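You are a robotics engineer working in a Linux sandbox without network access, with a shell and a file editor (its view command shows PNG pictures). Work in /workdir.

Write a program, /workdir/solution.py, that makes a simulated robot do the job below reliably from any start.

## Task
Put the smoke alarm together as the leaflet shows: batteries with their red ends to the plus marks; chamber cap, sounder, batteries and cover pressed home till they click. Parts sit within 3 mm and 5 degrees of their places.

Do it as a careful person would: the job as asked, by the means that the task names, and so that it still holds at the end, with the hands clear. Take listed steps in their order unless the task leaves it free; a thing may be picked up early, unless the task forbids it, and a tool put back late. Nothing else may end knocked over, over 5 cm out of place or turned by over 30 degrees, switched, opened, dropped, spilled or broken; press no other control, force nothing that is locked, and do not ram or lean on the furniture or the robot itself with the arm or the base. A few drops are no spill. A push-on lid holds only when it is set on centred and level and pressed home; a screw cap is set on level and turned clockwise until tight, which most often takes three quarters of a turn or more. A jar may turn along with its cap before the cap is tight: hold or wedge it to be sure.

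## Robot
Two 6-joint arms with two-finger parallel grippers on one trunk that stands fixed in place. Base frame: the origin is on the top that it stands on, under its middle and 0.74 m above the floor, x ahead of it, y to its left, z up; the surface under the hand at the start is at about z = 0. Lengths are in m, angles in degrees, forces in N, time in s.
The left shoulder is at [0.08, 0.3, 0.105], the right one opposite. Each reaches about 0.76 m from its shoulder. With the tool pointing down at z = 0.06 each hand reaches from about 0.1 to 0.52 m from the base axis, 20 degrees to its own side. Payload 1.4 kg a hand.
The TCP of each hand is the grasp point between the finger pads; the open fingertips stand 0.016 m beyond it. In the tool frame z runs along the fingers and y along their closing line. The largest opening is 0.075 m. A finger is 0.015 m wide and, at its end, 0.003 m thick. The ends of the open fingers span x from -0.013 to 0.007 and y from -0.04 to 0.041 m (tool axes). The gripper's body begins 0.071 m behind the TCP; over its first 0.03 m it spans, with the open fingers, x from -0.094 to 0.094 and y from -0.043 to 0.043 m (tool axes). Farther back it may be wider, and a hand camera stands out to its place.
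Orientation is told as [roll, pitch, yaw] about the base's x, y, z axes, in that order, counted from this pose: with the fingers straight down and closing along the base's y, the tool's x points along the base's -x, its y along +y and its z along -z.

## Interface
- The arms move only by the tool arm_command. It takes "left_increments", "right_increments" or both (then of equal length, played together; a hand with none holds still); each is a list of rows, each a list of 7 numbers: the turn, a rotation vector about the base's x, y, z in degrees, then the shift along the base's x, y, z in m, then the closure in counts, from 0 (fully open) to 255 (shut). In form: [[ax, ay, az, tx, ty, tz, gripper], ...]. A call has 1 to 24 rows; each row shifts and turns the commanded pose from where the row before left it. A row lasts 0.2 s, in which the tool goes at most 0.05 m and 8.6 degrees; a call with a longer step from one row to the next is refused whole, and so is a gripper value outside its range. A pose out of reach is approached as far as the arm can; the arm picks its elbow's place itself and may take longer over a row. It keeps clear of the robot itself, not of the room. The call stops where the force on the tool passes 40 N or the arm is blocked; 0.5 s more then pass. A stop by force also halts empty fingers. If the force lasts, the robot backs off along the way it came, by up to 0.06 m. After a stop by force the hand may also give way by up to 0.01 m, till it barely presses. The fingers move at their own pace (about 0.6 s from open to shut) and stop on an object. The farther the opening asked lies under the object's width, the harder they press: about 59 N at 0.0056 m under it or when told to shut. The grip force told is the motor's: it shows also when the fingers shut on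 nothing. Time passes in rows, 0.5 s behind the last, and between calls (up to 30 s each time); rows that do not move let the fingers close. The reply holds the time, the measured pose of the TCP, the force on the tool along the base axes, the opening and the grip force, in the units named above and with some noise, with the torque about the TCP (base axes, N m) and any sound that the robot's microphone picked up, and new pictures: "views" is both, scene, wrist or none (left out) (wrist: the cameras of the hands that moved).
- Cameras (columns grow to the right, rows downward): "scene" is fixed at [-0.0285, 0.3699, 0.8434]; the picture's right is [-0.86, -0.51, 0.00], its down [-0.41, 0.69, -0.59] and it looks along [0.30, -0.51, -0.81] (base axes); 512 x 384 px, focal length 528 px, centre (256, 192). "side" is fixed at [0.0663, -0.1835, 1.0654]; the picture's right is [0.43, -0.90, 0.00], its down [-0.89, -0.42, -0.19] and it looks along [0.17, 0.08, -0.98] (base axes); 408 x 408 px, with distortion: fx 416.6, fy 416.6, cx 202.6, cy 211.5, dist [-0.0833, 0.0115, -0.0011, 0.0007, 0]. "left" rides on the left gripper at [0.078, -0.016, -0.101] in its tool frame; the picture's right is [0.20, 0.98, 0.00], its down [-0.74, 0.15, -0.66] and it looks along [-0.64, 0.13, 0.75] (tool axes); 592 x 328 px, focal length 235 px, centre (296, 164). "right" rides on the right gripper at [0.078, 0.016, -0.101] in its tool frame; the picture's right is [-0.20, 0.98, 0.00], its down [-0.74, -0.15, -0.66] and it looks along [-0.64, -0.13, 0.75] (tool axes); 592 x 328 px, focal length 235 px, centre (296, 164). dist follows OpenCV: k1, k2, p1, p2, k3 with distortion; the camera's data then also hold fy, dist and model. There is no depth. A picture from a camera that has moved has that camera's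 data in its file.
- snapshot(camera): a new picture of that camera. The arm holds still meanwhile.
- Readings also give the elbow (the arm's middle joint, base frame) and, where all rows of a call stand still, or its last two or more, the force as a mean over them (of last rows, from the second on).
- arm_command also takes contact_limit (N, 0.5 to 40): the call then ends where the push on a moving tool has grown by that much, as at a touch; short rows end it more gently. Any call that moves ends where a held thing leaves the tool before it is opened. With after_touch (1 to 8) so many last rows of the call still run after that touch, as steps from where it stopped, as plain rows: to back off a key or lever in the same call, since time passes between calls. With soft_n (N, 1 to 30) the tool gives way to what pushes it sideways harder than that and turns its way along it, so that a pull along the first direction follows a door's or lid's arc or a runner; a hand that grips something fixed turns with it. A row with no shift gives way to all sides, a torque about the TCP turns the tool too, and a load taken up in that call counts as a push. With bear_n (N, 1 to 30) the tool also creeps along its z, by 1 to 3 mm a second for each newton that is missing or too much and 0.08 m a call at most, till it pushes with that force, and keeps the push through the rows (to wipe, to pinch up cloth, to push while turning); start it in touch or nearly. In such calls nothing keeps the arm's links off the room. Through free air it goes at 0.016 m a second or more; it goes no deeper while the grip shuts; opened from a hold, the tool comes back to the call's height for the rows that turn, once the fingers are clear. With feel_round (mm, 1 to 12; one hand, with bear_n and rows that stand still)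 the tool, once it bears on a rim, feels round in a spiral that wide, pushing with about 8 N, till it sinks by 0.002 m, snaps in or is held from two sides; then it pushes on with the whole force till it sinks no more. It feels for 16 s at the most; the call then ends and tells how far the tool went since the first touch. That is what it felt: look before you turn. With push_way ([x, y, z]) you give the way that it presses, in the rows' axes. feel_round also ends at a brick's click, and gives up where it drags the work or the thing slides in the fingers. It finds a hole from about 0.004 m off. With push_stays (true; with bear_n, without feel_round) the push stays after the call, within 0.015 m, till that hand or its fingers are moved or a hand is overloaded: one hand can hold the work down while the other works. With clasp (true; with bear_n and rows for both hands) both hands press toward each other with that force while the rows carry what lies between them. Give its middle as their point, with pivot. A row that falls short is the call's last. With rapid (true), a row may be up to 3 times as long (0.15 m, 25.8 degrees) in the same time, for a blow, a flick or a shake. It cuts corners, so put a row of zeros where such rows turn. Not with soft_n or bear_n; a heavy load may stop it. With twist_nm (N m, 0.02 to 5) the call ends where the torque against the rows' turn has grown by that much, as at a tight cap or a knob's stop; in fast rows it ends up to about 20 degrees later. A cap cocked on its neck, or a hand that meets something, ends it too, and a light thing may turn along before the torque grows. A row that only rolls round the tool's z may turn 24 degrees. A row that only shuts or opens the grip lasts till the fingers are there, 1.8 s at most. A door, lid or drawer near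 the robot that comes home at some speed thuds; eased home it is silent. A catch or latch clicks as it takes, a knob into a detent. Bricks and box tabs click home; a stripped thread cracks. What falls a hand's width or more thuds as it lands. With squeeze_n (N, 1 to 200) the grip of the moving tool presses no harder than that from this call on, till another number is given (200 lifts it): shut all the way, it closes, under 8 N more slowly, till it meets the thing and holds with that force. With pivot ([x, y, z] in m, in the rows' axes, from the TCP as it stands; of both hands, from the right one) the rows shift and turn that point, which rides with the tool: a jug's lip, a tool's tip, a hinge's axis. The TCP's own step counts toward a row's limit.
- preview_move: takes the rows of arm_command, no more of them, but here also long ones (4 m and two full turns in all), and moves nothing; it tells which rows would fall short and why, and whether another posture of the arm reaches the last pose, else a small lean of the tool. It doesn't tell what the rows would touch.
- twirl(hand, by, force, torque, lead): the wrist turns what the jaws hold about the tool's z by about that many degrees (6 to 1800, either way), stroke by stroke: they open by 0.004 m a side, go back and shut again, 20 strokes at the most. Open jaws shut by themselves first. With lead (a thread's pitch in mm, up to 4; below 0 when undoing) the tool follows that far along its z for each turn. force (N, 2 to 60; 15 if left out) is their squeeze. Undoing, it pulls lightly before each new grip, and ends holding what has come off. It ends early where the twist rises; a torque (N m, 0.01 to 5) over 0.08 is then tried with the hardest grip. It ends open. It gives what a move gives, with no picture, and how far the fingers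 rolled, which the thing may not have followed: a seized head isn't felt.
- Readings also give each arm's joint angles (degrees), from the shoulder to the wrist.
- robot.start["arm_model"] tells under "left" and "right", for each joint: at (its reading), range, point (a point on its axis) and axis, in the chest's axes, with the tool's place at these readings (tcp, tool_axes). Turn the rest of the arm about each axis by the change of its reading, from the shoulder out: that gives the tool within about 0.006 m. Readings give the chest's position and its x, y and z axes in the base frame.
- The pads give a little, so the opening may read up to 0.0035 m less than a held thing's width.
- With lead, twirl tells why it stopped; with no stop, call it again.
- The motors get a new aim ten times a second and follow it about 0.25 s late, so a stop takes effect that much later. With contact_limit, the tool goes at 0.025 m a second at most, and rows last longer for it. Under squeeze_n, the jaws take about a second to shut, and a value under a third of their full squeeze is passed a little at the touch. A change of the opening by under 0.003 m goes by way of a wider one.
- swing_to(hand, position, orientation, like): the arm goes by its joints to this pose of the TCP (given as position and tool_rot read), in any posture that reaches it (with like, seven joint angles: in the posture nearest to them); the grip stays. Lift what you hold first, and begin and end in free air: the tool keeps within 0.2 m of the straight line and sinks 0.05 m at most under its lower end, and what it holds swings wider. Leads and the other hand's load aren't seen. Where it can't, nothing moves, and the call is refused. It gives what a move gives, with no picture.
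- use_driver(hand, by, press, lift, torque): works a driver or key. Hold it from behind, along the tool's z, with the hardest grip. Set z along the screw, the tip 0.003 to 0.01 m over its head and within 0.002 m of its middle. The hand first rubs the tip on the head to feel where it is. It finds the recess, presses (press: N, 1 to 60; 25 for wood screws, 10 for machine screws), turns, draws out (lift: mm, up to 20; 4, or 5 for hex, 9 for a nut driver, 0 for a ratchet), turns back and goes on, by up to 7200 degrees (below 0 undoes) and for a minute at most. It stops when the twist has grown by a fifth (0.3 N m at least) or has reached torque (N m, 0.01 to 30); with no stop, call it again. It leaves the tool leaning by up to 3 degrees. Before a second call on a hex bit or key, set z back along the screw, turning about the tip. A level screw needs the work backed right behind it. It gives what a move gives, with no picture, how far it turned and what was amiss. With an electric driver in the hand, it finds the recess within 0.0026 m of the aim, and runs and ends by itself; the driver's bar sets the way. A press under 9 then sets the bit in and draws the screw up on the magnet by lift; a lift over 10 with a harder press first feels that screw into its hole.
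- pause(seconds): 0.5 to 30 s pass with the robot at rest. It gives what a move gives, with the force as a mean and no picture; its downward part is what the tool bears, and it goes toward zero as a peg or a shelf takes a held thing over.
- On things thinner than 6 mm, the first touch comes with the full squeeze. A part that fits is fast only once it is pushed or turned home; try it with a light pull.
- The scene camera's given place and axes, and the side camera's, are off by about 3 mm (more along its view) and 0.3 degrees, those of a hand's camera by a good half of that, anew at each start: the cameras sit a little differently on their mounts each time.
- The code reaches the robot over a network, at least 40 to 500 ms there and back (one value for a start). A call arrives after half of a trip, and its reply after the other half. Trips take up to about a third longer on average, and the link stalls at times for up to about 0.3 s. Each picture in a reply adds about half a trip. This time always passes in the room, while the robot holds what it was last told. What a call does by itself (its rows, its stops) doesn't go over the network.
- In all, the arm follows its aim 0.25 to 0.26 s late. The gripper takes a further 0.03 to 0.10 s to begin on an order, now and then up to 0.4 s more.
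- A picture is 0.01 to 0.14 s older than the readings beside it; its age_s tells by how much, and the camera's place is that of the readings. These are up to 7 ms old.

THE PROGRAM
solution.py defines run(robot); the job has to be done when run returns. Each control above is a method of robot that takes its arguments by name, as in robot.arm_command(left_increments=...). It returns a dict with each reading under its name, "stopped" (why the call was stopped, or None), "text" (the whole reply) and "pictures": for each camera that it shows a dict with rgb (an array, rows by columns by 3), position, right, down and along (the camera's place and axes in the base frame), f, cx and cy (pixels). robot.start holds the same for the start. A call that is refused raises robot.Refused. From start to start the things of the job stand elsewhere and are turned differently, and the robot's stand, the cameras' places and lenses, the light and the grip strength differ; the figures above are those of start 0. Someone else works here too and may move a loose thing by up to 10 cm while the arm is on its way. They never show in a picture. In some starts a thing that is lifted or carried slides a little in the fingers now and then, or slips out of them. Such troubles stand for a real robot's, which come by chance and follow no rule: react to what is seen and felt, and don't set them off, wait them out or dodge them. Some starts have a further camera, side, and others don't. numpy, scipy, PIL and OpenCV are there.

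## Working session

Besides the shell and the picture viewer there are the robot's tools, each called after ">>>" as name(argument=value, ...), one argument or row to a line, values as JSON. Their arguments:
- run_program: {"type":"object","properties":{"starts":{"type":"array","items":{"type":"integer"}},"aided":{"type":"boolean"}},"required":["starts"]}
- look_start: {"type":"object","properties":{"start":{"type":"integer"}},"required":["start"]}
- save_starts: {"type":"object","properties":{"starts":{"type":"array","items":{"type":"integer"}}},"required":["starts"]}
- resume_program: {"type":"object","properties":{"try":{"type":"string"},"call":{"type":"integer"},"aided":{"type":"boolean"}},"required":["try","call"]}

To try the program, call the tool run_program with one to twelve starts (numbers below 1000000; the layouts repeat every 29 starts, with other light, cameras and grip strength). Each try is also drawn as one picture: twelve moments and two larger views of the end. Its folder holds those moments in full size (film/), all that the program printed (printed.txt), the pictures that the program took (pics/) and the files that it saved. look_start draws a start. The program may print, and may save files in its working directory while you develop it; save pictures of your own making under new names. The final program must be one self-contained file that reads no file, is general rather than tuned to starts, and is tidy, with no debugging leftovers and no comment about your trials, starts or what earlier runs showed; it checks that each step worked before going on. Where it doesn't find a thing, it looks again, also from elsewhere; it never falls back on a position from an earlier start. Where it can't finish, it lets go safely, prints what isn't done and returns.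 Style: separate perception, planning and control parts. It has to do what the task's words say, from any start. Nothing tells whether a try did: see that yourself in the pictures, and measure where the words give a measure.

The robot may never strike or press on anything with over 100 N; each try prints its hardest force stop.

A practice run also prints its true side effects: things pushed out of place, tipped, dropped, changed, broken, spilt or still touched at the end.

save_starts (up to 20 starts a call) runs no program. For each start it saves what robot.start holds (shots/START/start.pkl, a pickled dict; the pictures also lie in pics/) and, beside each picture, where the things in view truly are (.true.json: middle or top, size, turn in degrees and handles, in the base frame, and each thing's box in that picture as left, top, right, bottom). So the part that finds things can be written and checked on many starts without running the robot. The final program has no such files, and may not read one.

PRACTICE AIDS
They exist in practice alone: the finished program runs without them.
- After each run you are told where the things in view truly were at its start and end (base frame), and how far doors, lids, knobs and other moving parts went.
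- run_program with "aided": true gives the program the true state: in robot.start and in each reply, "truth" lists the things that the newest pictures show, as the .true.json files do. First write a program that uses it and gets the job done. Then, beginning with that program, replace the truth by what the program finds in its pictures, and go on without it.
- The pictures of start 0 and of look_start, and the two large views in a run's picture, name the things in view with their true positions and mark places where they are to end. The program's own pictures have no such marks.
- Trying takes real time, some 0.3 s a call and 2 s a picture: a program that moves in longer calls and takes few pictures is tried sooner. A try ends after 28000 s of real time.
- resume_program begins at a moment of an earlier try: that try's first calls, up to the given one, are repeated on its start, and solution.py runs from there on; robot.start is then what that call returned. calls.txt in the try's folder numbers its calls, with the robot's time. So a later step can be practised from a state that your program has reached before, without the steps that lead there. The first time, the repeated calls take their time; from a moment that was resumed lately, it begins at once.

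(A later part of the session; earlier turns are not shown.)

View /workdir/tmp/b.png

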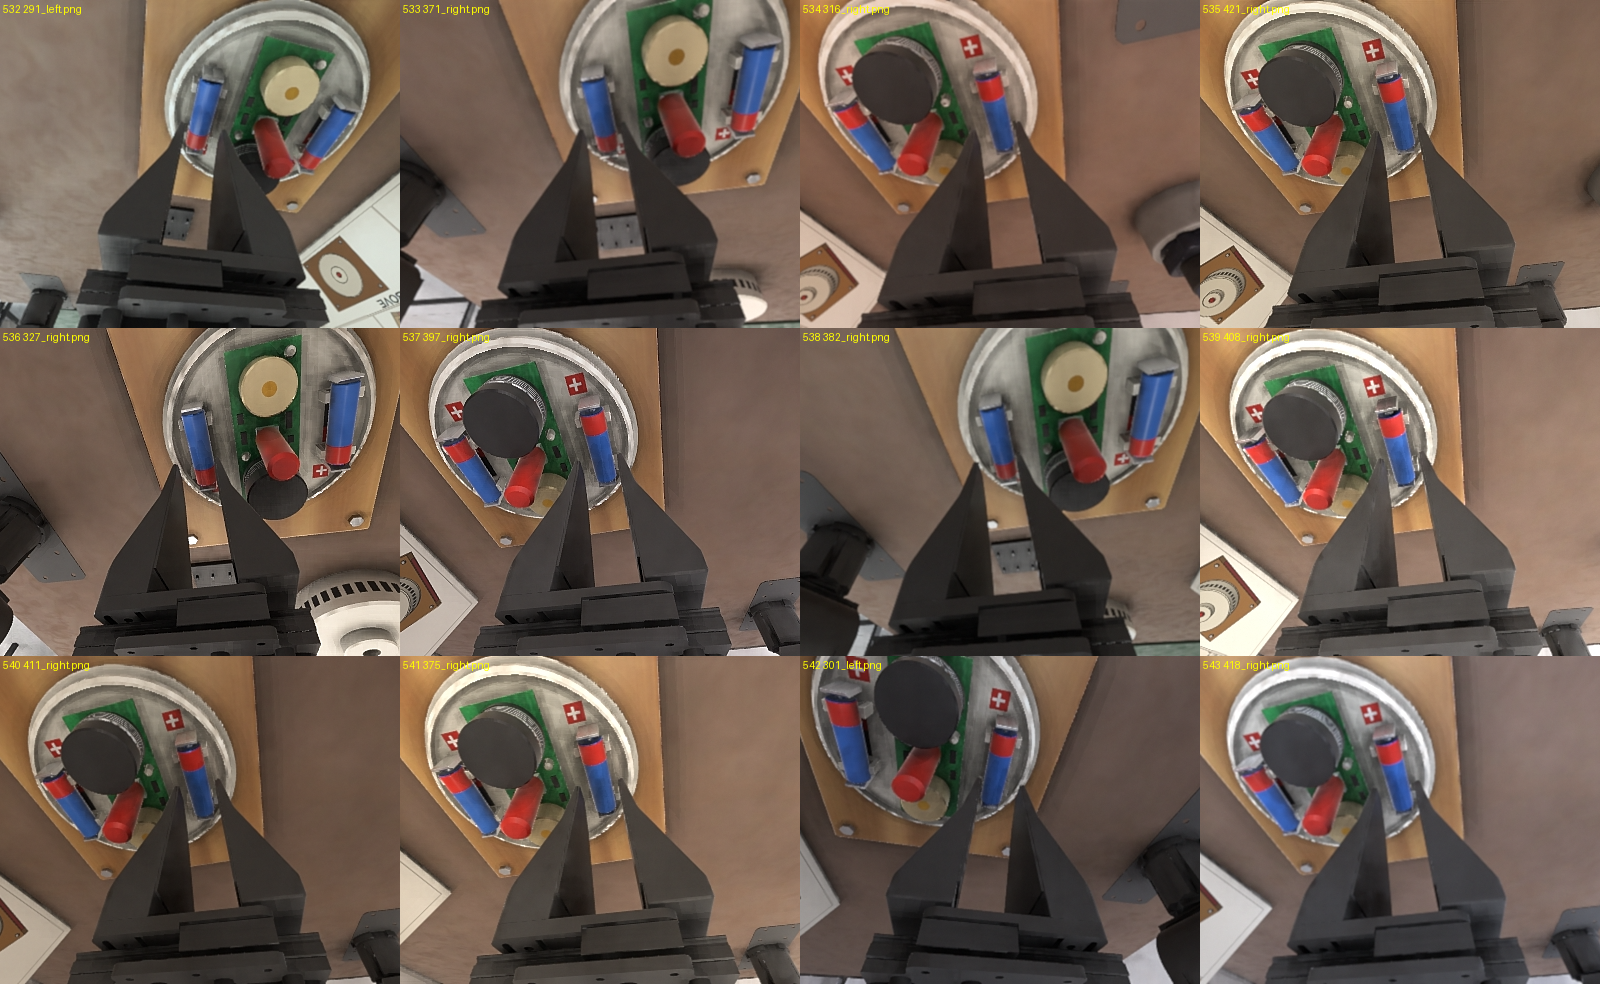

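View /workdir/tmp/a.png

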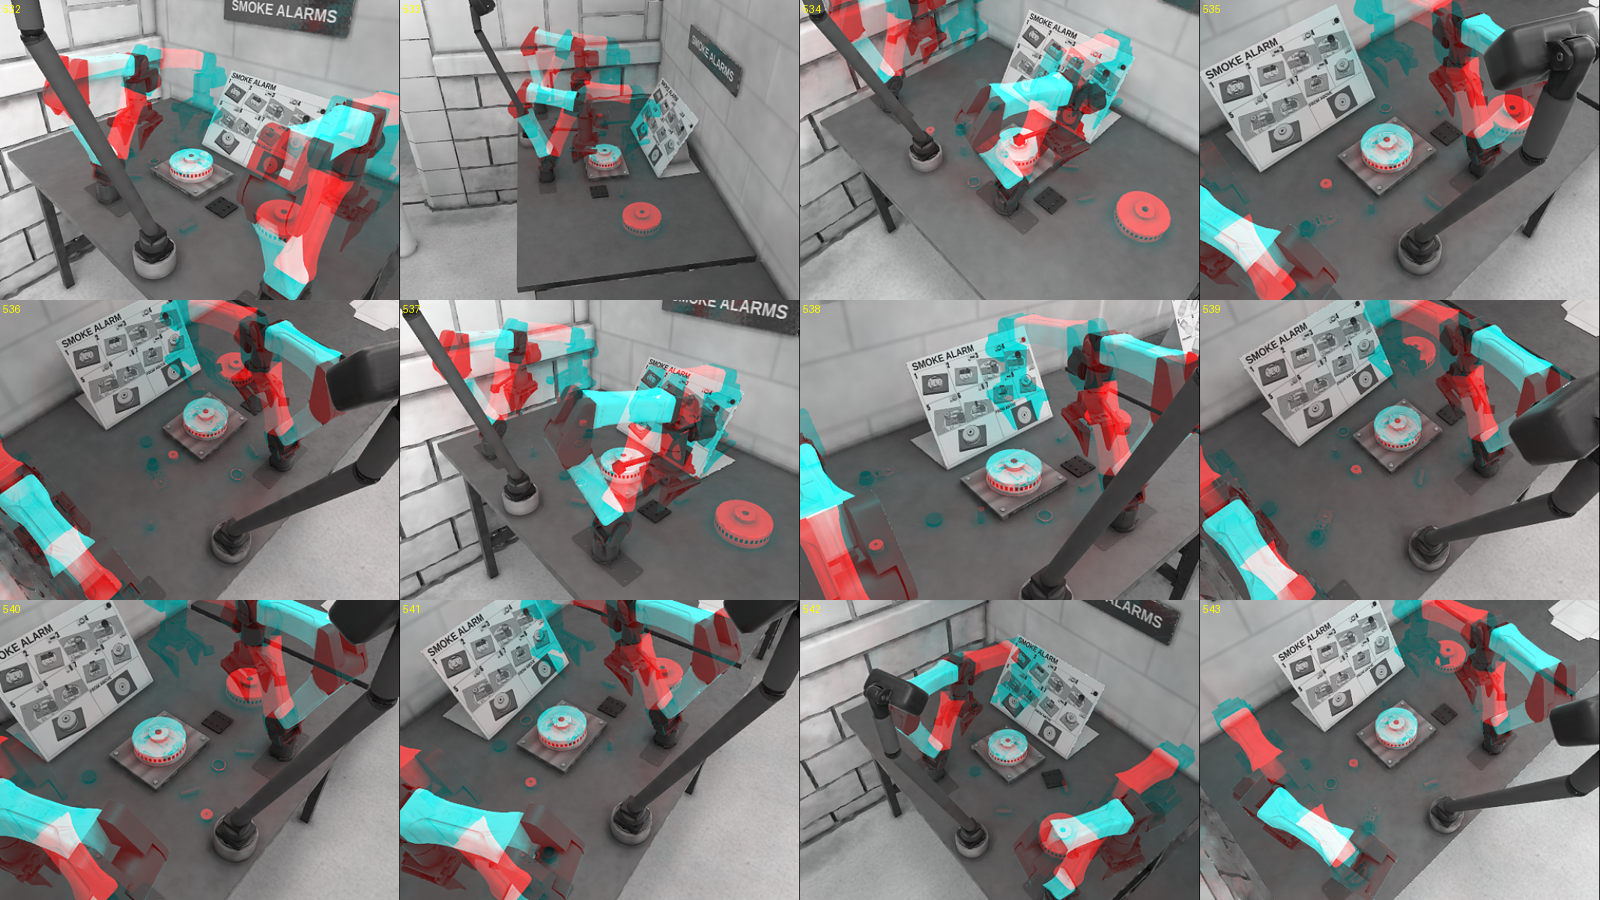

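```bash
cd /workdir && cat devrun.py; cat src/b_things.py
```

```text
"dev: logging proxy + truth helpers (truth is used for logging only)"
import sys;sys.path.insert(0,'/workdir/src');sys.path.insert(0,'/workdir')
from dv import *
from f_job import *
import traceback
LOG=[]
TXT=open('dev.txt','w')
def say(*a): print(*a,file=TXT,flush=True)
class Proxy:
    def __init__(s,r,drop=()):
        s.r=r;s.start=dict(r.start);s.Refused=r.Refused;s.last=r.start;s.n=0;s.truth=r.start.get('truth');s.t=0
        s.start['pictures']={k:v for k,v in (r.start.get('pictures') or {}).items() if k not in drop}
    def __getattr__(s,name):
        def f(**k):
            s.n+=1
            d=getattr(s.r,name)(**k);s.t=d.get('t',s.t)
            if d.get('truth'): s.truth=d['truth']
            ex=[l for l in d['text'].split('\n') if l.strip() and not l.startswith(('left_','right_','chest','t:','stops so far')) and 'joints allow' not in l]
            if name!='snapshot' and (ex or d['stopped']) and not d['text'].startswith('every'): say('   !',s.n,name,d.get('stopped'),ex)
            return d
        return f
def dump(): pickle.dump(LOG,open('log.pkl','wb'))
import notes
ALL=dict(NAMES);ALL['battery rest']=BATTERY_REST
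def hook(R,job):
    def near(th,T):
        c=[t for t in (R.truth or []) if ALL.get(t['name']) is th]
        return min(c,key=lambda t:norm(1000*np.array(t['centre'])-T[:3,3])) if c else None
    def tr(th,T):
        t=near(th,T)
        return 'true %s yaw %s tilt %s span %s'%(apply(inv(job.bench.base),1000*np.array(t['centre'])).round(1),t['yaw'],t['tilt'],np.round(1000*np.array(t['foot_top_z']))) if t else ''
    def stock():
        o=[]
        for it in job.bench.items:
            if it.fitted: continue
            nm=it.thing.name.split()[-1]
            if it.T is None: o.append(nm+':None');continue
            t=near(it.thing,it.T)
            e='%d'%norm(1000*np.array(t['centre'][:2])-it.T[:2,3]) if t else '?'
            if t and not it.thing.round and it.thing is not BATTERY_REST: e+='/%d'%wrapped(t['yaw']+90-heading(it.T[:3,0]))
            o.append('%s:%s(t%.1f,d%.0f)'%(nm,e,it.trust,it.doubt))
        t=[t for t in (R.truth or []) if t['name']=='leaflet']
        L=job.bench.leaflet
        o.append('leaflet:'+('None' if L is None else '%d'%norm(1000*np.array(t[0]['centre'][:2])-L[:2,3]) if t else '?'))
        return ' '.join(o)
    def keep(tag,name,v,T,**k): LOG.append(dict(tag=tag,name=name,pic=v.picture,C=v.T,blockers=[(s.corners.astype(np.float32),s.planes.astype(np.float32)) for s in v.blockers],T=T,n=R.n,base=job.bench.base,fitted=[(i.thing.name,i.T) for i in job.bench.fitted()],truth=R.truth,**k))
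    def f(tag,*a):
        if tag=='look':
            it,v,T,sh=a;say(R.n,'look',it.thing.name,gap(it.T,T),'%.2f'%sh,tr(it.thing,T) if it.fitted else '');keep(tag,it.thing.name,v,T,guess=it.T,share=sh,seated=it.fitted)
        elif tag=='hold':
            arm,v,T,sh=a;say(R.n,' hold',gap(arm.held,T),'%.2f'%sh,'at',T[:3,3],'open %.1f'%arm.opening,tr(arm.item.thing,arm.tool@T));keep(tag,arm.item.thing.name,v,T,guess=arm.held,mount=arm.mount,opening=arm.opening,share=sh)
        elif tag=='bearings':
            arm,v,C=a;say(R.n,' bearings',None if C is None else gap(arm.tool,C@inv(arm.mount)));keep(tag,arm.item and arm.item.thing.name,v,C)
        elif tag=='stock':
            say(R.n,'stock',a[0],stock())
            for v in a[1:]: keep('stock',a[0],v,None)
        elif tag=='barred':
            if a[0]: say(R.n,'barred',a[0])
        elif tag=='plan':
            p=a[0];B=inv(job.bench.base);say(R.n,'t=%.0f cpu=%.0f'%(R.t,time.process_time()),'PLAN',p.arm.name,p.item.thing.name,'final' if p.final else 'RELAY','from',apply(B,p.start[:3,3]).round(),'to',apply(B,p.goal[:3,3]).round(),'merit %.1f open %d tips'%(p.merit,p.opening),p.grip.tips,'cost',p.grip.cost)
        elif len(a)==2 and isinstance(a[0],Arm):
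            arm,goal=a;B=inv(job.bench.base);P=B@arm.tool@arm.held;G=B@goal;say(R.n,'  ',tag,gap(G,P),'F',arm.force)
        else: say(R.n,tag,*a)
    notes.HOOK[0]=f
import b_things,io
THINGS={k:v for k,v in vars(b_things).items() if isinstance(v,Thing)}
def checkpoint(job,R,extra=None):
    class P(pickle.Pickler):
        def persistent_id(s,o):
            if o is R: return 'R'
            if isinstance(o,Thing): return next((k for k,v in THINGS.items() if v is o),None)
    for a in job.bench.arms: a.pictures=None
    P(open(f'state_{R.n}.pkl','wb')).dump((job,extra,list(R.start['pictures'])));say('checkpoint',R.n)
def restore(path,R):
    class U(pickle.Unpickler):
        def persistent_load(s,k): return R if k=='R' else THINGS[k]
    job,extra,cams=U(open('/workdir/runs/'+path,'rb')).load()
    R.n=int(path.split('_')[-1][:-4]);R.start['pictures']=dict.fromkeys(cams);return job,extra
def report(job,R):
    t=R.snapshot(camera='scene').get('truth') or []
    say('TRUE',*['%s%s y%d t%d z%s;'%(x['name'].split()[-1],apply(inv(job.bench.base),1000*np.array(x['centre'])).round(),x['yaw'],x['tilt'],np.round(1000*np.array(x['foot_top_z']))) for x in t if x['name'] in NAMES and norm(1000*np.array(x['centre'])[:2]-job.bench.base[:2,3])<80])
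def monitor(R,job):
    send=Arm.send
    def f(arm,aims,**k):
        b=job.bench;j0,o0=arm.joints,arm.opening
        try: return send(arm,aims,**k)
        finally:
            if b.base is not None and arm.calibrated:
                P=through(np.vstack([j0,np.array(aims)[:-1] if len(aims)>6 else j0,arm.joints]))[::3];P=np.vstack([P,arm.joints]);o={}
                for w in (o0,arm.opening):
                    c,r,l=arm.balls(P,w,NO_LOAD);c,r=c[:,l>=2],r[l>=2]
                    for nm,S in [('base',placed(BASE.solids,b.base))]+[('easel',[b.easel()])]*(b.leaflet is not None)+[(i.thing.name,placed(i.thing.solids,i.T)) for i in b.items if i.T is not None and not (job.plan and i is job.plan.item)]:
                        g=min((s.clearance(c)-r).min() for s in S)
                        if arm.item and len(aims)>8:
                            cc,rr,_=arm.balls(P,w);n=len(arm.load);h=min((s.clearance(cc[:,-n:])-rr[-n:]).min() for s in S)
                            if h<3: o['load-'+nm]=round(h,1)
                        if g<1.5: o[nm]=round(min(g,o.get(nm,9)),1)
                if o: say(R.n,'CLOSE',job.plan and job.plan.item.thing.name,[x.name for x in traceback.extract_stack()[-5:-1]],o)
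    Arm.send=f
def drive(robot,resume=None,drop=()):
    R=Proxy(robot,drop);job=None
    try:
        if resume: job,k0=restore(resume,R);hook(R,job)
        else: job=Job(R);hook(R,job);k0=0;job.prepare()
        monitor(R,job)
        for k,st in list(enumerate(STEPS))[k0:]:
            k==7 and report(job,R);checkpoint(job,R,k);say('=====',st[0].name);job.install(*st)
        say('DONE')
    except Exception: say(traceback.format_exc());print('FAILED',traceback.format_exc().splitlines()[-1])
    try: job.finish();report(job,R);say('END calls',R.n,'t',R.t,'cpu',time.process_time())
    except Exception: say(traceback.format_exc())
    finally: dump()
from a_geometry import *  # BUILD-DROP


# =============================================================================
# What the things look like
# =============================================================================
# An outline is an array with one row for each sample of an edge: its point, the
# edge's direction, a direction across it, and weights on red, green and blue that
# grow that way (all zero where any change of colour will do).

ANY, LIGHTER, GREENER, REDDER, BLUER, WOODIER, BROWNER = (
    (0, 0, 0), (0, 1, 0), (-0.7, 1, -0.3), (1, -1, 0), (0, 0, 1), (0.7, 0.3, -1), (0.7, 0, -1))


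def samples(points, along, across, change):
    return np.hstack(np.broadcast_arrays(points, along, across, change)).astype(float)


def line(start, end, across, count, change=ANY, spare=0.12):
    start, way = np.array(start, float), np.subtract(end, start)
    points = start + way * np.linspace(spare, 1 - spare, count)[:, None]
    return samples(points, way / norm(way), across, change)


def rectangle(x, y, half_x, half_y, z, count, change=ANY, spare=0.12):
    """Its colour change is the one met going outward."""
    corners = [(x + a * half_x, y + b * half_y, z) for a, b in ((1, -1), (1, 1), (-1, 1), (-1, -1))]
    ways = ((1, 0, 0), (0, 1, 0), (-1, 0, 0), (0, -1, 0))
    return np.vstack([line(corners[k], corners[(k + 1) % 4], ways[k], count, change, spare)
                      for k in range(4)])


def circle(radius, z, count, change=ANY, x=0.0, y=0.0):
    """Its colour change is the one met going outward."""
    out = ring_points(1, 0, count)
    return samples(out * radius + (x, y, z), np.cross((0, 0, 1), out), out, change)


def facing(outline, eye):
    return ((eye - outline[:, :3]) * outline[:, 6:9]).sum(1) > 0


def near(outline, eye):
    return outline[facing(outline, eye)]


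def far(outline, eye):
    return outline[~facing(outline, eye)]


def flanks(radius, zs, eye, count, change=ANY, x=0.0, y=0.0):
    """The two lines along which an upright cylinder stands out from what lies behind it."""
    way = eye - (x, y, 0)
    spread = np.degrees(np.arccos(min(1, radius / norm(way[:2]))))
    outs = [turn(Z, heading(way) + k * spread)[:3, X] for k in (-1, 1)]
    return np.vstack([line(*[out * radius + (x, y, z) for z in zs], out, count, change) for out in outs])


def silhouette(radius, zs, eye, count, change=ANY, x=0.0, y=0.0):
    return np.vstack([near(circle(radius, zs[0], count, change, x, y), eye),
                      far(circle(radius, zs[1], count, change, x, y), eye),
                      flanks(radius, zs, eye, int((zs[1] - zs[0]) / 3), change, x, y)])


def moved(outline, T):
    R = T[:3, :3].T
    return np.hstack([apply(T, outline[:, :3]), outline[:, 3:6] @ R, outline[:, 6:9] @ R, outline[:, 9:]])


def less(change):
    return -np.array(change)


class Thing:
    """A rigid thing: its coloured solids and its outline as seen from an eye in its own frame."""

    def __init__(self, name, solids, outline=None, round=False):
        self.name, self.solids, self.outline, self.round = name, solids, outline, round
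        self.corners = np.vstack([np.zeros(3)] + [solid.corners for solid in solids])
        self.height, self.radius = self.corners[:, Z].max(), norm(self.corners[:, :2], axis=1).max()


def fingers_outline(eye):
    edges = []
    for k in (-1, 1):
        for start, end, across, count in (
                ((8.5, 1.4, 11.1), (8.5, 4.9, -8), (0, k, 0), 12), ((8.5, 5, -12), (8.4, 21, -50), (0, k, 0), 12),
                ((8.5, 0.6, 11.1), (8.5, 2.4, 11.1), (0, 0, 1), 4), ((-4.6, -1, 10), (-20.1, -0.7, -7), (-1, 0, 0), 8),
                ((-21.9, -0.4, -9), (-45.8, 1.2, -36), (-1, 0, 0), 8)):
            edges.append(line(*(np.array([start, end]) + (0, OPENING / 2, 0)) * (1, k, 1), across, count))
    return np.vstack(edges)


OPEN_FINGERS = Thing("fingers", [], fingers_outline)

# The base: origin on the table under the middle of the white dish, plus marks toward -y.
BOARD_HALF, BOARD_TOP, FLANGE, FLOOR, RIM, BAY_X = (87.2, 109.1), 18.3, 22.3, 27.7, 30.8, 44.0
PINS = ((-15, -12), (15, 46))
BOLTS = [(x, y) for x in (-73, 73) for y in (-94.9, 94.9)]


def base_outline(eye):
    rim = circle(66.8, RIM, 90, less(BLUER))
    steepness = ((rim[:, :3] - eye) * rim[:, 6:9]).sum(1) / (eye[Z] - RIM)
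    edges = [far(rectangle(0, 0, *BOARD_HALF, BOARD_TOP, 36, less(WOODIER), 0.04), eye),
             near(rectangle(0, 0, *BOARD_HALF, 0.4, 16, less(WOODIER), 0.04), eye), rim[steepness > 0.45],
             far(circle(71.4, FLANGE, 90, WOODIER), eye), near(circle(71.4, BOARD_TOP, 90, WOODIER), eye)]
    edges += [far(circle(5.1, 23.3, 6, WOODIER, x, y), eye) for x, y in BOLTS] * 3
    for x in (-BAY_X, BAY_X):
        strip = np.vstack([rectangle(x, -10, 5.8, 6, FLOOR, 5, LIGHTER), rectangle(x, 5, 5.8, 9, FLOOR, 7, LIGHTER)])
        plus = rectangle(np.copysign(38.27, x), -36.45, 5.3, 5.3, FLOOR, 5, LIGHTER)
        edges += [strip[strip[:, 6] != 0], plus, line((x - 6, -3.1, FLOOR), (x + 6, -3.1, FLOOR), (0, -1, 0), 5, REDDER)]
    return np.vstack(edges)


BASE = Thing("base", [block((-87.2, 87.2), (-109.1, 109.1), (0, BOARD_TOP), "wood"),
                      drum(69, (BOARD_TOP, FLOOR - 0.2), "white")]
             + [block((x - 10, x + 10), (y - 3, y + 3), (FLOOR, 40)) for x in (-BAY_X, BAY_X) for y in (-17.6, 17.6)]
             + [block((x - 6, x + 6), (y - 2, y + 2), (FLOOR, 45)) for x in (-BAY_X, BAY_X) for y in (-26.5, 26.5)]
             + [block((x - 6, x + 6), (-15, 15), (FLOOR - 1, FLOOR)) for x in (-BAY_X, BAY_X)]
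             + [drum(2.4, (FLOOR, 40), x=x, y=y) for x, y in PINS], base_outline)


def tool_down(yaw, pitch=0):
    """The tool's orientation; a positive pitch swings the fingers away from the camera."""
    return turn(Z, yaw) @ turn(Y, -np.asarray(pitch)) @ DOWN


# A fine grip will put a part in; a rough one only moves it to another place on the table,
# and an awkward one does so where no other will.
FINE, ROUGH, AWKWARD = range(3)


class Grip:
    """A way to hold a part: where the fingertips go, how wide it is there, and how the tool stands.

    Fingers that come with a roll, with a skew or off to one side swing the part along as they
    close, and the grip then becomes a plain one. Where the part is curved, fingers that slant
    reach a little farther, so that their pads straddle its widest place.
    """

    def __init__(self, tips, width, curved, yaw, pitch, roll=0, skew=0, aside=0, rank=FINE, cost=0):
        self.tips, self.width, self.rank = np.array(tips, float), width, rank
        self.span = (width + 8 * abs(np.sin(np.radians(skew)))) / np.cos(np.radians(skew)) + 2 * abs(aside)
        askew = shift(*tips) @ turn(Z, yaw + skew) @ turn(X, roll) @ shift(y=aside)
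        farther = curved * np.interp(pitch, (-40, -20, 0, 20, 40), (-6, -3.5, 0, 1, 4))
        self.T = askew @ shift(farther) @ tool_down(0, pitch) @ shift(-3, 0, -FINGERTIP)
        self.swing = askew @ turn(Z, -yaw) @ shift(*-self.tips)
        self.closed = Grip(tips, width, curved, yaw, pitch) if roll or skew or aside else self
        self.cost = cost + 0.3 * min(abs(pitch), 30) + 0.1 * (abs(roll) + abs(skew) + abs(aside)) + 2 * rank


def grips(tips, width, yaws=(0,), rank=FINE, rolls=(0,), skews=(0,), aside=0, curved=True, cost=0):
    return [Grip(tips, width, curved, yaw, pitch, roll, skew, aside, max(rank, abs(pitch) // 10 - 2), cost)
            for yaw, roll, skew, pitch in product(yaws, rolls, skews, range(-40, 41, 10))]


def disc_grips(height, width):
    """The grips on a flat round part, which slides on the table when one finger meets it first."""
    aside = (OPENING - 10 - width) / 2
    return grips((0, 0, height), width) + [
        grip for k in (-1, 1) for z, roll, cost in ((height, 0, 2), (6.5, -6, 5))
        for grip in grips((0, 0, z), width, rank=AWKWARD, rolls=(k * roll,), aside=k * aside, cost=cost)]


class Part(Thing):
    """A part of the alarm, with its origin under its middle, and how it is handled.

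    lead_in: how far over its seat it first meets something; catch: how far over its seat
    it may come to rest when it has found its way in; bedding: the push that sets it level after its click.
    """

    def __init__(self, name, solids, outline, grips, lead_in, catch, clicks=False, bedding=0, round=True):
        super().__init__(name, solids, outline, round)
        self.grips, self.lead_in, self.catch, self.clicks, self.bedding = grips, lead_in, catch, clicks, bedding
        self.spins = turn(Z, np.arange(0, 360, 15 if round else 360))
        self.in_hand = self.in_place = self

    def on_any_ground(self):
        """The part as it looks against something other than the table."""
        return Thing(self.name, self.solids, lambda eye: self.outline(eye) * np.repeat((1, 0), (9, 3)))


CHAMBER_Y, POST_Y = -32.0, 32.0
CHIPS = ((-16, 14.45, 3.5), (-15, 1.45, 4.5), (14, 8.45, 5.5), (15, -4.55, 2.5))


def circuit_outline(eye):
    return np.vstack([far(rectangle(0, 0, 21, 53, 2, 22, less(GREENER), 0.05), eye),
                      near(rectangle(0, 0, 21, 53, 1.5, 22, less(GREENER), 0.05), eye),
                      *[circle(3.05, 2, 10, GREENER, x, y) for x, y in PINS],
                      circle(12.3, 26, 36, LIGHTER, y=CHAMBER_Y), far(circle(15.5, 24, 30, y=CHAMBER_Y), eye),
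                      near(circle(18.7, 2, 30, GREENER, y=CHAMBER_Y), eye),
                      far(rectangle(0, 0, 7.05, 7.05, 6.2, 4, GREENER), eye),
                      far(circle(4.9, 6.8, 16, less(REDDER), y=POST_Y), eye)]
                     + [rectangle(x, y, 2, half, 3.1, 2, GREENER, 0.3) for x, y, half in CHIPS])


CIRCUIT = Part("circuit board",
               [block((-21, 21), (-53, 53), (0, 2), "green"), drum(15.5, (2, 24), "dark", y=CHAMBER_Y),
                drum(13.5, (24, 26), "dark", y=CHAMBER_Y), drum(18.7, (2, 7), "dark", y=CHAMBER_Y),
                block((-7, 7), (-7, 7), (2, 6.2)), drum(3.5, (6, 17)), drum(4.9, (2, 7), y=POST_Y)],
               circuit_outline,
               grips((0, CHAMBER_Y, 12), 31, np.r_[-135:-44:15]) + grips((0, CHAMBER_Y, 12), 31, np.r_[45:136:15], cost=2)
               + grips((0, CHAMBER_Y, 18), 31, np.r_[-30:31:15, 150:211:15], ROUGH)
               + grips((0, 0, 3), 14, (90,), AWKWARD) + grips((0, POST_Y, 3), 10, np.r_[0:360:30], AWKWARD),
               lead_in=9, catch=4, round=False)


def screen_outline(eye):
    return np.vstack([near(circle(18.95, 0, 50, BROWNER), eye), far(circle(18.9, 9.4, 50, BROWNER), eye),
                      circle(16, 9.7, 50, less(BROWNER))])


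SCREEN = Part("insect screen", [drum(18.9, (0, 9), "dark"), drum(18.9, (9, 9.5), "glint"), drum(15.5, (9, 9.6))],
              screen_outline, disc_grips(2, 38), lead_in=19, catch=6)

CAP = Part("chamber cap", [drum(18.8, (0, 10.7), "dark"), drum(17.5, (10, 12), "dark")],
           lambda eye: silhouette(18.9, (0, 10.75), eye, 60, (1.4, 0.6, -2)),
           disc_grips(3.5, 38), lead_in=10, catch=5, clicks=True)


def screen_rim(eye):
    rim = circle(16, 9.7, 70, LIGHTER)
    return rim[rim[:, 6:8] @ eye[:2] > 0.3 * norm(eye[:2])]


SCREEN.in_hand, SCREEN.in_place = SCREEN.on_any_ground(), Thing(SCREEN.name, [], screen_rim)
CAP.in_hand = CAP.in_place = CAP.on_any_ground()

SOUNDER = Part("sounder", [drum(15, (0, 15), "cream"), drum(14, (15, 16), "cream"), drum(3.9, (15, 16.1))],
               lambda eye: np.vstack([silhouette(15.05, (0, 14.95), eye, 50), circle(3.87, 16.15, 20, BLUER)]),
               disc_grips(4, 30), lead_in=6, catch=3.5, clicks=True)

PLUNGER = Part("plunger", [drum(8, (0, 41), "red"), drum(6.3, (41, 43), "red")],
               lambda eye: silhouette(8, (0, 41), eye, 30, less(REDDER)), grips((0, 0, 22), 16), lead_in=11, catch=5)

# A battery lies along its y, with the red end toward -y.
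CELL_AXES = shift(z=7.3) @ turn(X, 90)
# Turned by this, it has its blue length where it was and its red end on the other side.
END_FOR_END = shift(y=11.95) @ turn(Z, 180)


def battery_outline(eye):
    eye = apply(inv(CELL_AXES), eye)
    ends = [(11.8, (1, 0, -1), near), (23.75, less(REDDER), near), (-23.75, (-1, 0, 1), near if eye[Z] > -24 else far)]
    edges = [flanks(7.3, (-23, 11), eye, 14, less(BLUER)), flanks(7.3, (12, 23), eye, 4, less(REDDER))]
    for z, change, seen in ends + [(23.75, (1, 0, -1), far)] * int(eye[Z] > 24):
        edges.append(seen(circle(7.3, z, 24, change), eye))
        edges[-1][:, 6:9] = (0, 0, 1)
    return moved(np.vstack(edges), CELL_AXES)


BATTERY = Part("battery", placed([drum(7.3, (-23.75, 11.8), "blue"), drum(7.3, (11.8, 23.75), "red")], CELL_AXES),
               battery_outline,
               grips((0, 0, 2.5), 14.5, (-90, 90), curved=False) + grips((0, -1, 3), 50, (0, 180), ROUGH, curved=False)
               + [grip for y in (-14, 14) for grip in grips((0, y, 2.5), 14.5, (-90, 90), ROUGH, curved=False)
                  + grips((0, y, 4), 14.5, (-90, 90), AWKWARD, (-10, 0, 10), (-32, -16, 0, 16, 32), curved=False)],
               lead_in=15, catch=9, clicks=True, bedding=18, round=False)


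def cover_outline(eye):
    top = circle(71, 37.8, 100, less(BLUER))
    return np.vstack([top if norm(eye[:2]) < 90 else far(top, eye),
                      far(circle(26.9, 52.2, 50, less(LIGHTER)), eye), near(circle(9.05, 54, 24, LIGHTER), eye)])


COVER = Part("cover", [drum(71, (0, 30)), drum(71, (30, 37.8), "white"), drum(69, (37, 40), "white"),
                       drum(26.9, (40, 52), "white"), drum(25, (52, 53.9), "white"), drum(9, (53, 54))],
             cover_outline, grips((0, 0, 42), 54), lead_in=12, catch=6.5, clicks=True)

# The steps of the leaflet: each part, and its seat on the base or on the circuit board.
STEPS = ((CIRCUIT, BASE, (0, 0, 30.7)), (SCREEN, CIRCUIT, (0, CHAMBER_Y, 7)), (CAP, CIRCUIT, (0, CHAMBER_Y, 16.5)),
         (SOUNDER, CIRCUIT, (0, POST_Y, 2)), (PLUNGER, CIRCUIT, (0, 0, 6.2)),
         (BATTERY, BASE, (BAY_X, 1, 29.8)), (BATTERY, BASE, (-BAY_X, 1, 29.8)), (COVER, BASE, (0, 0, FLANGE)))

# The leaflet leans on an easel that faces its -x. The sheet's own x runs up its slope.
SHEET = shift(-96.4, 0, 5.4) @ turn(Y, -60)


def leaflet_outline(eye):
    return moved(np.vstack([line((0, -210.4, 0), (0, 210.4, 0), (1, 0, 0), 40, LIGHTER, 0.02)]
                           + [line((0, y, 0), (297, y, 0), (0, -y / 210, 0), 24, LIGHTER, 0.02) for y in (-210.4, 210.4)]), SHEET)


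LEAFLET = Thing("leaflet", [Solid([(x, y, z) for y in (-210, 210) for x, z in ((-96, 0), (-96, 5), (54, 265), (97, 0))])],
                leaflet_outline)

# Fields on the sheet: from and to along x, from and to along y, and whether they are light or dark.
PRINT = ((2, 9, -205, 205, 1), (12, 85, 162, 205, 1), (12, 75, -52, 40, 1), (12, 85, -205, -150, 1), (275, 292, -205, -15, 1),
         (14, 76, -141, -60, -1), (18, 72, 60, 140, -1), (200, 248, 110, 185, -1), (186, 228, -198, -4, -1),
         (98, 138, 4, 196, -1), (-8, -30, -205, -70, -1), (-8, -30, -70, 70, -1), (-8, -30, 70, 205, -1))

BATTERY_REST = Thing("battery rest", [block((-34, 34), (-35, 35), (0, 6), "dark"), block((-25, 25), (-28, 28), (6, 11), "dark")])

# The loose things in the order in which they are looked for: their main colour, the size
# and the height of its patch, and the least rating that counts as a find.
HALLMARKS = {COVER: ("white", 65, 38, 0.42), BATTERY: ("blue", 12, 10, 0.36), CIRCUIT: ("green", 30, 2, 0.36),
             BATTERY_REST: ("dark", 38, 6, 0.48), SOUNDER: ("cream", 15, 11, 0.38), PLUNGER: ("red", 12, 25, 0.5),
             SCREEN: ("glint", 26, 9, 0.475), CAP: ("dark", 19, 9, 0.44)}

# The surroundings in the frame of the base, and the robot's fixed parts in its own.
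ANY_EASEL = Solid([(x, y, z) for y in (-370, 370) for x, z in ((105, 0), (220, 267), (425, 267), (425, 0))])
WALLS = [block((425, 900), (-2000, 2000), (0, 2000)), block((-2000, 2000), (610, 900), (0, 2000))]
ROBOT_FEET = [drum(60, (0, 70)), Solid(np.vstack([ring_points(42, 60, 8), ring_points(52, 600, 8, x=-220)]))] + [
    solid for y in (-300, 300) for solid in (drum(44, (0, 110), x=60, y=y), block((24, 96), (y - 100, y + 100), (0, 2)))]
```

```bash
cd /workdir && cat src/e_control.py; ls runs/080_start536/pics | grep png | tail -40 | tr '\n' ' '; ls tmp/*.py
```

```text
from d_planning import *  # BUILD-DROP
from notes import note  # BUILD-DROP


# =============================================================================
# Control
# =============================================================================

# How far each joint stops short of its aim, moving down and moving up.
LEADS = np.array([(-0.15, -0.62, -0.36, -0.33, -0.33, -0.36), (0.15, 0.48, 0.36, 0.33, 0.33, 0.3)])
# The joints' stiffness, in N mm for each degree.
STIFFNESS = np.radians([80, 80, 80, 10, 10, 10]) * 1000
# With the hand straight ahead the fingertips are closest to where they are read to be.
AHEAD = np.array([0, 20, 80, 80, 90, 0.0])


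class Arm:
    """One arm: its calibration, and moves that make up for its joints' friction and softness."""

    def __init__(self, robot, name):
        self.robot, self.name, self.side = robot, name, SIDES[name]
        self.errors, self.stand, self.mount = np.zeros(11), np.eye(4), nominal_mount(self.side)
        self.sightings, self.calibrated, self.clicks = [], False, 0
        self.closure = 0
        self.read(robot.start)
        self.hold(None, None)
        self.home, self.aim, self.strain = self.joints, self.joints, np.zeros(6)

    def read(self, reply):
        rotation = Rotation.from_euler("xyz", reply[self.name + "_tool_rot"], degrees=True).as_matrix()
        self.joints = inverse(self.side, pose(rotation, 1000 * np.array(reply[self.name + "_position"])) @ DOWN)
        self.opening = 1000 * reply[self.name + "_opening"]
        self.pictures = reply.get("pictures")
        self.force = np.array(reply[self.name + "_wrist_force"])  # BUILD-DROP
        self.clicks += any(text.startswith("heard") and ("snap" in text or "click" in text) for text in reply["text"].splitlines())

    @property
    def offsets(self):
        return self.errors[:6]

    def tool_at(self, joints):
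        return self.stand @ forward(self.side, joints + self.offsets)

    @property
    def tool(self):
        return self.tool_at(self.joints)

    def solve(self, tool):
        return inverse(self.side, inv(self.stand) @ tool) - self.offsets

    def balls(self, joints, opening=None, load=None):
        centres, radii, links = body_balls(self.side, joints + self.offsets, self.opening if opening is None else opening,
                                           self.load if load is None else load)
        return apply(self.stand, centres), radii, links

    def body_room(self, joints, opening=None, load=None):
        """How far the hand and its load are from the robot's own body."""
        load = self.load if load is None else load
        rooms = foot_room(apply(self.tool_at(joints), load[:, :3])) - load[:, 3]
        return np.minimum(guard_room(joints, self.opening if opening is None else opening), rooms.min(-1, initial=99))

    def solids(self):
        return placed(arm_solids(self.side, self.joints + self.offsets, self.opening), self.stand)

    def call(self, control, aims, **options):
        """Hands one of the robot's controls a row for each aim."""
        tools = forward(self.side, np.vstack([self.aim, aims]))
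        rows = [[*map(float, step[3:]), *map(float, step[:3] / 1000), self.closure] for step in gap(tools[:-1], tools[1:])]
        try:
            return control(**{self.name + "_increments": rows}, **options)
        except self.robot.Refused as refusal:
            raise Setback("a move of the %s arm was refused: %s" % (self.name, refusal))

    def first_barred(self, path):
        """The first posture on a path that the robot would not let the arm take, or None."""
        weights = np.abs(np.diff(path, axis=0)).max(1) / np.clip(guard_room(path[1:], self.opening), 10, 60)
        aims = path[1:][np.searchsorted(np.cumsum(weights), np.linspace(0, 0.9999 * weights.sum(), 25)[1:])]
        short = re.search(r"row (\d+):", self.call(self.robot.preview_move, aims)["text"])
        note("barred", short and (int(short[1]), aims[int(short[1]) - 1], guard_room(aims[int(short[1]) - 1], self.opening)))
        return short and aims[int(short[1]) - 1]

    def send(self, aims, **options):
        """Plays a row for each aim. Returns False if the arm was stopped on the way."""
        aims = np.clip(aims, JOINT_LOW + 0.2, JOINT_HIGH - 0.2)
        for first in range(0, len(aims), 24):
            batch = aims[first:first + 24]
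            reply = self.call(self.robot.arm_command, batch, **options)
            self.read(reply)
            self.aim, stopped = batch[-1], reply["stopped"] or any("out of reach" in key for key in reply)
            if stopped:
                self.relax(reply)
            if self.emptied:
                raise Setback("the %s slipped out of the fingers" % self.item.thing.name)
            if stopped:
                return False
        return True

    def relax(self, reply):
        """After a stop: aims the arm at where the reply shows it, so that it pushes no longer."""
        self.aim, self.strain = self.joints, np.zeros(6)
        position, orientation, like = (reply[self.name + reading] for reading in ("_position", "_tool_rot", "_joint angles"))
        with suppress(self.robot.Refused):
            self.read(self.robot.swing_to(hand=self.name, position=position, orientation=orientation, like=like))

    def spaced(self, waypoints, stride):
        """Aims along the waypoints, at most a stride apart at the tool and closer at both ends."""
        path = through(waypoints)
        tools = forward(self.side, path)
        steps = gap(tools[:-1], tools[1:])
        cost = np.maximum(norm(steps[:, :3], axis=1) / stride, norm(steps[:, 3:], axis=1) / 7.5)
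        rows = np.r_[0, np.cumsum(cost)]
        marks = np.linspace(0, rows[-1], int(rows[-1]) + 2)[1:]
        if len(marks) > 1:
            marks = np.sort(np.r_[marks, marks[0] / 3, marks[-1] - marks[0] / 3])
        return np.transpose([np.interp(marks, rows, joint) for joint in path.T])

    def follow(self, legs):
        """Moves along legs of joint waypoints, slowing down at the end of each."""
        if legs:
            legs = [np.array(leg) for leg in legs]
            legs[-1][-1] += np.where(legs[-1][-1] > legs[-1][-2], LEADS[1], LEADS[0])
            legs[0][0], self.strain = self.aim, np.zeros(6)
            if not self.send(np.vstack([self.spaced(leg, 30) for leg in legs])):
                raise Setback("the %s arm was stopped on its way" % self.name)

    def shortfall(self, tool):
        """The joint motion that takes the tool to a pose, leaving alone what is near enough."""
        way = self.solve(tool) - self.joints
        if not np.isfinite(way).all():
            raise Setback("out of the %s arm's reach" % self.name)
        way[3:] *= np.abs(way[3:]) > 0.3
        slopes = jacobian(self.side, self.joints + self.offsets)[:3, :3]
        way[:3] += np.linalg.solve(slopes, gap(self.tool_at(self.joints + way), tool)[:3])
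        way[:3] *= np.abs(way[:3]) * norm(slopes, axis=0) > 0.25
        return way

    def step(self, tool, force=0, stride=10, **options):
        """One straight move toward a pose, pressing down with the force if the hand is held up.

        Each joint is aimed past its goal by what it lags and by what the force bends it.
        """
        way, here = self.shortfall(tool), self.tool
        lag = np.clip(self.aim - self.strain - self.joints, 2 * LEADS[0] - 0.3, 2 * LEADS[1] + 0.3) * (not force)
        line_step = gap(here, self.tool_at(self.joints + way))
        count = int(max(norm(line_step[:3]) / stride, norm(line_step[3:]) / 5)) + 1
        stations = self.solve(nudged(here, line_step * np.linspace(0, 1, count + 1)[:, None]))
        if not np.isfinite(stations).all():
            raise Setback("out of the %s arm's reach" % self.name)
        ways = np.where(way != 0, np.diff(stations, axis=0), 0)
        self.strain = -force * np.degrees(jacobian(self.side, self.joints + self.offsets)[Z]) / STIFFNESS
        aims = self.strain + stations[1:] + np.where(
            ways > 0, np.maximum(LEADS[1], lag), np.where(ways < 0, np.minimum(LEADS[0], lag), lag))
        if not self.send(np.vstack([self.spaced([self.aim, aims[0]], 8), aims[1:], aims[-1]]), **options):
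            raise Setback("the %s hand met something" % self.name)

    def settle(self, tool, tolerance=0.5, tries=6):
        for _ in range(tries):
            miss = gap(self.tool, tool)
            if max(norm(miss[:2]), abs(miss[2]) / 2, norm(miss[3:]) / 1.5) < tolerance:
                break
            self.step(tool)

    def grip(self, opening, **options):
        closure = int(np.clip(255 * (1 - opening / OPENING), 0, 255))
        if closure != self.closure:
            self.closure = closure
            self.send([self.aim] * 3, **options)

    def hold(self, item, T):
        """Notes that the hand holds an item, at T in the tool's frame."""
        self.item, self.held, self.load = item, T, load_balls(item.thing, T) if item else NO_LOAD
        self.width = self.opening

    @property
    def emptied(self):
        return self.item is not None and self.opening < self.width - 4

    def rest(self):
        """Stands still for a moment and takes new readings."""
        self.read(self.robot.pause(seconds=0.8))

    def look(self):
        for _ in range(4):
            before = self.joints
            if not self.send([self.aim], views="wrist"):
                raise Setback("the %s arm was stopped while it looked" % self.name)
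            if np.abs(self.joints - before).max() < 0.4:
                break
        return View(self.pictures[self.name], self.tool @ self.mount, placed(hand_solids(self.opening), self.tool))

    def anchor(self, camera):
        """Shifts the arm's model so that the camera is where it has been seen to be."""
        self.stand = camera @ inv(self.tool @ self.mount) @ self.stand

    def calibrate_mount(self, views):
        """Finds the camera's place on the hand from pictures of the open fingers."""
        views = [View(view.picture, self.mount) for view in views]
        fingers, share = fit(views, OPEN_FINGERS, np.eye(4), (2, 2, 2, 0.1, 0.1, 0.1), (9, 6, 4, 2.5, 2))
        if share > 0.5:
            self.mount = inv(fingers) @ self.mount

    def calibrate_joints(self, base, doubt):
        """Fits joint offsets, and a shift and tilt of the whole arm, to all sightings of the base.

        Returns the pose of the base, which may lie off the given one by about the doubt.
        """
        joints, seen = (np.array(column) for column in zip(*self.sightings))
        spreads = np.outer(norm(seen[:, :3, 3], axis=1) / 200, (0.6, 0.6, 0.6, 0.2, 0.2, 0.2))
        foot = shift(*shoulder(self.side))

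        def misses(unknowns):
            self.errors = unknowns[:11]
            self.stand = nudged(foot, np.r_[self.errors[6:], 0]) @ inv(foot)
            return np.r_[(gap(self.tool_at(joints) @ self.mount @ seen, base @ standing(*unknowns[11:])) / spreads).ravel(),
                         gap(self.tool_at(AHEAD), forward(self.side, AHEAD))[:2] / 3,
                         unknowns / (1, 2, 2, 4, 4, 4, 20, 20, 10, 0.8, 0.8, doubt, doubt, doubt / 5)]

        unknowns = least_squares(misses, np.r_[self.errors, 0, 0, 0], loss="soft_l1").x
        misses(unknowns)
        return base @ standing(*unknowns[11:])
172_right.png 176_right.png 180_right.png 183_right.png 185_right.png 191_right.png 195_right.png 197_right.png 205_right.png 208_right.png 213_right.png 215_right.png 217_right.png 225_right.png 228_right.png 230_right.png 243_right.png 250_right.png 253_right.png 259_right.png 262_right.png 264_right.png 273_right.png 277_right.png 279_right.png 291_right.png 300_right.png 302_right.png 317_right.png 323_right.png 327_right.png 333_right.png 335_right.png 337_right.png 341_right.png 346_right.png 348_right.png 358_right.png 361_right.png 365_right.png tmp/built.py
tmp/built_v1.py
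tmp/built_v2.py
tmp/built_v3.py
tmp/built_v4.py
tmp/built_v5.py
tmp/built_v6.py
tmp/built_v7.py
tmp/built_v8.py
tmp/built_v9.py
tmp/dev_solution.py
tmp/drv_steps.py
tmp/peek.py
tmp/seek_test.py
tmp/swing_test.py
tmp/window.py
tmp/x.py
```

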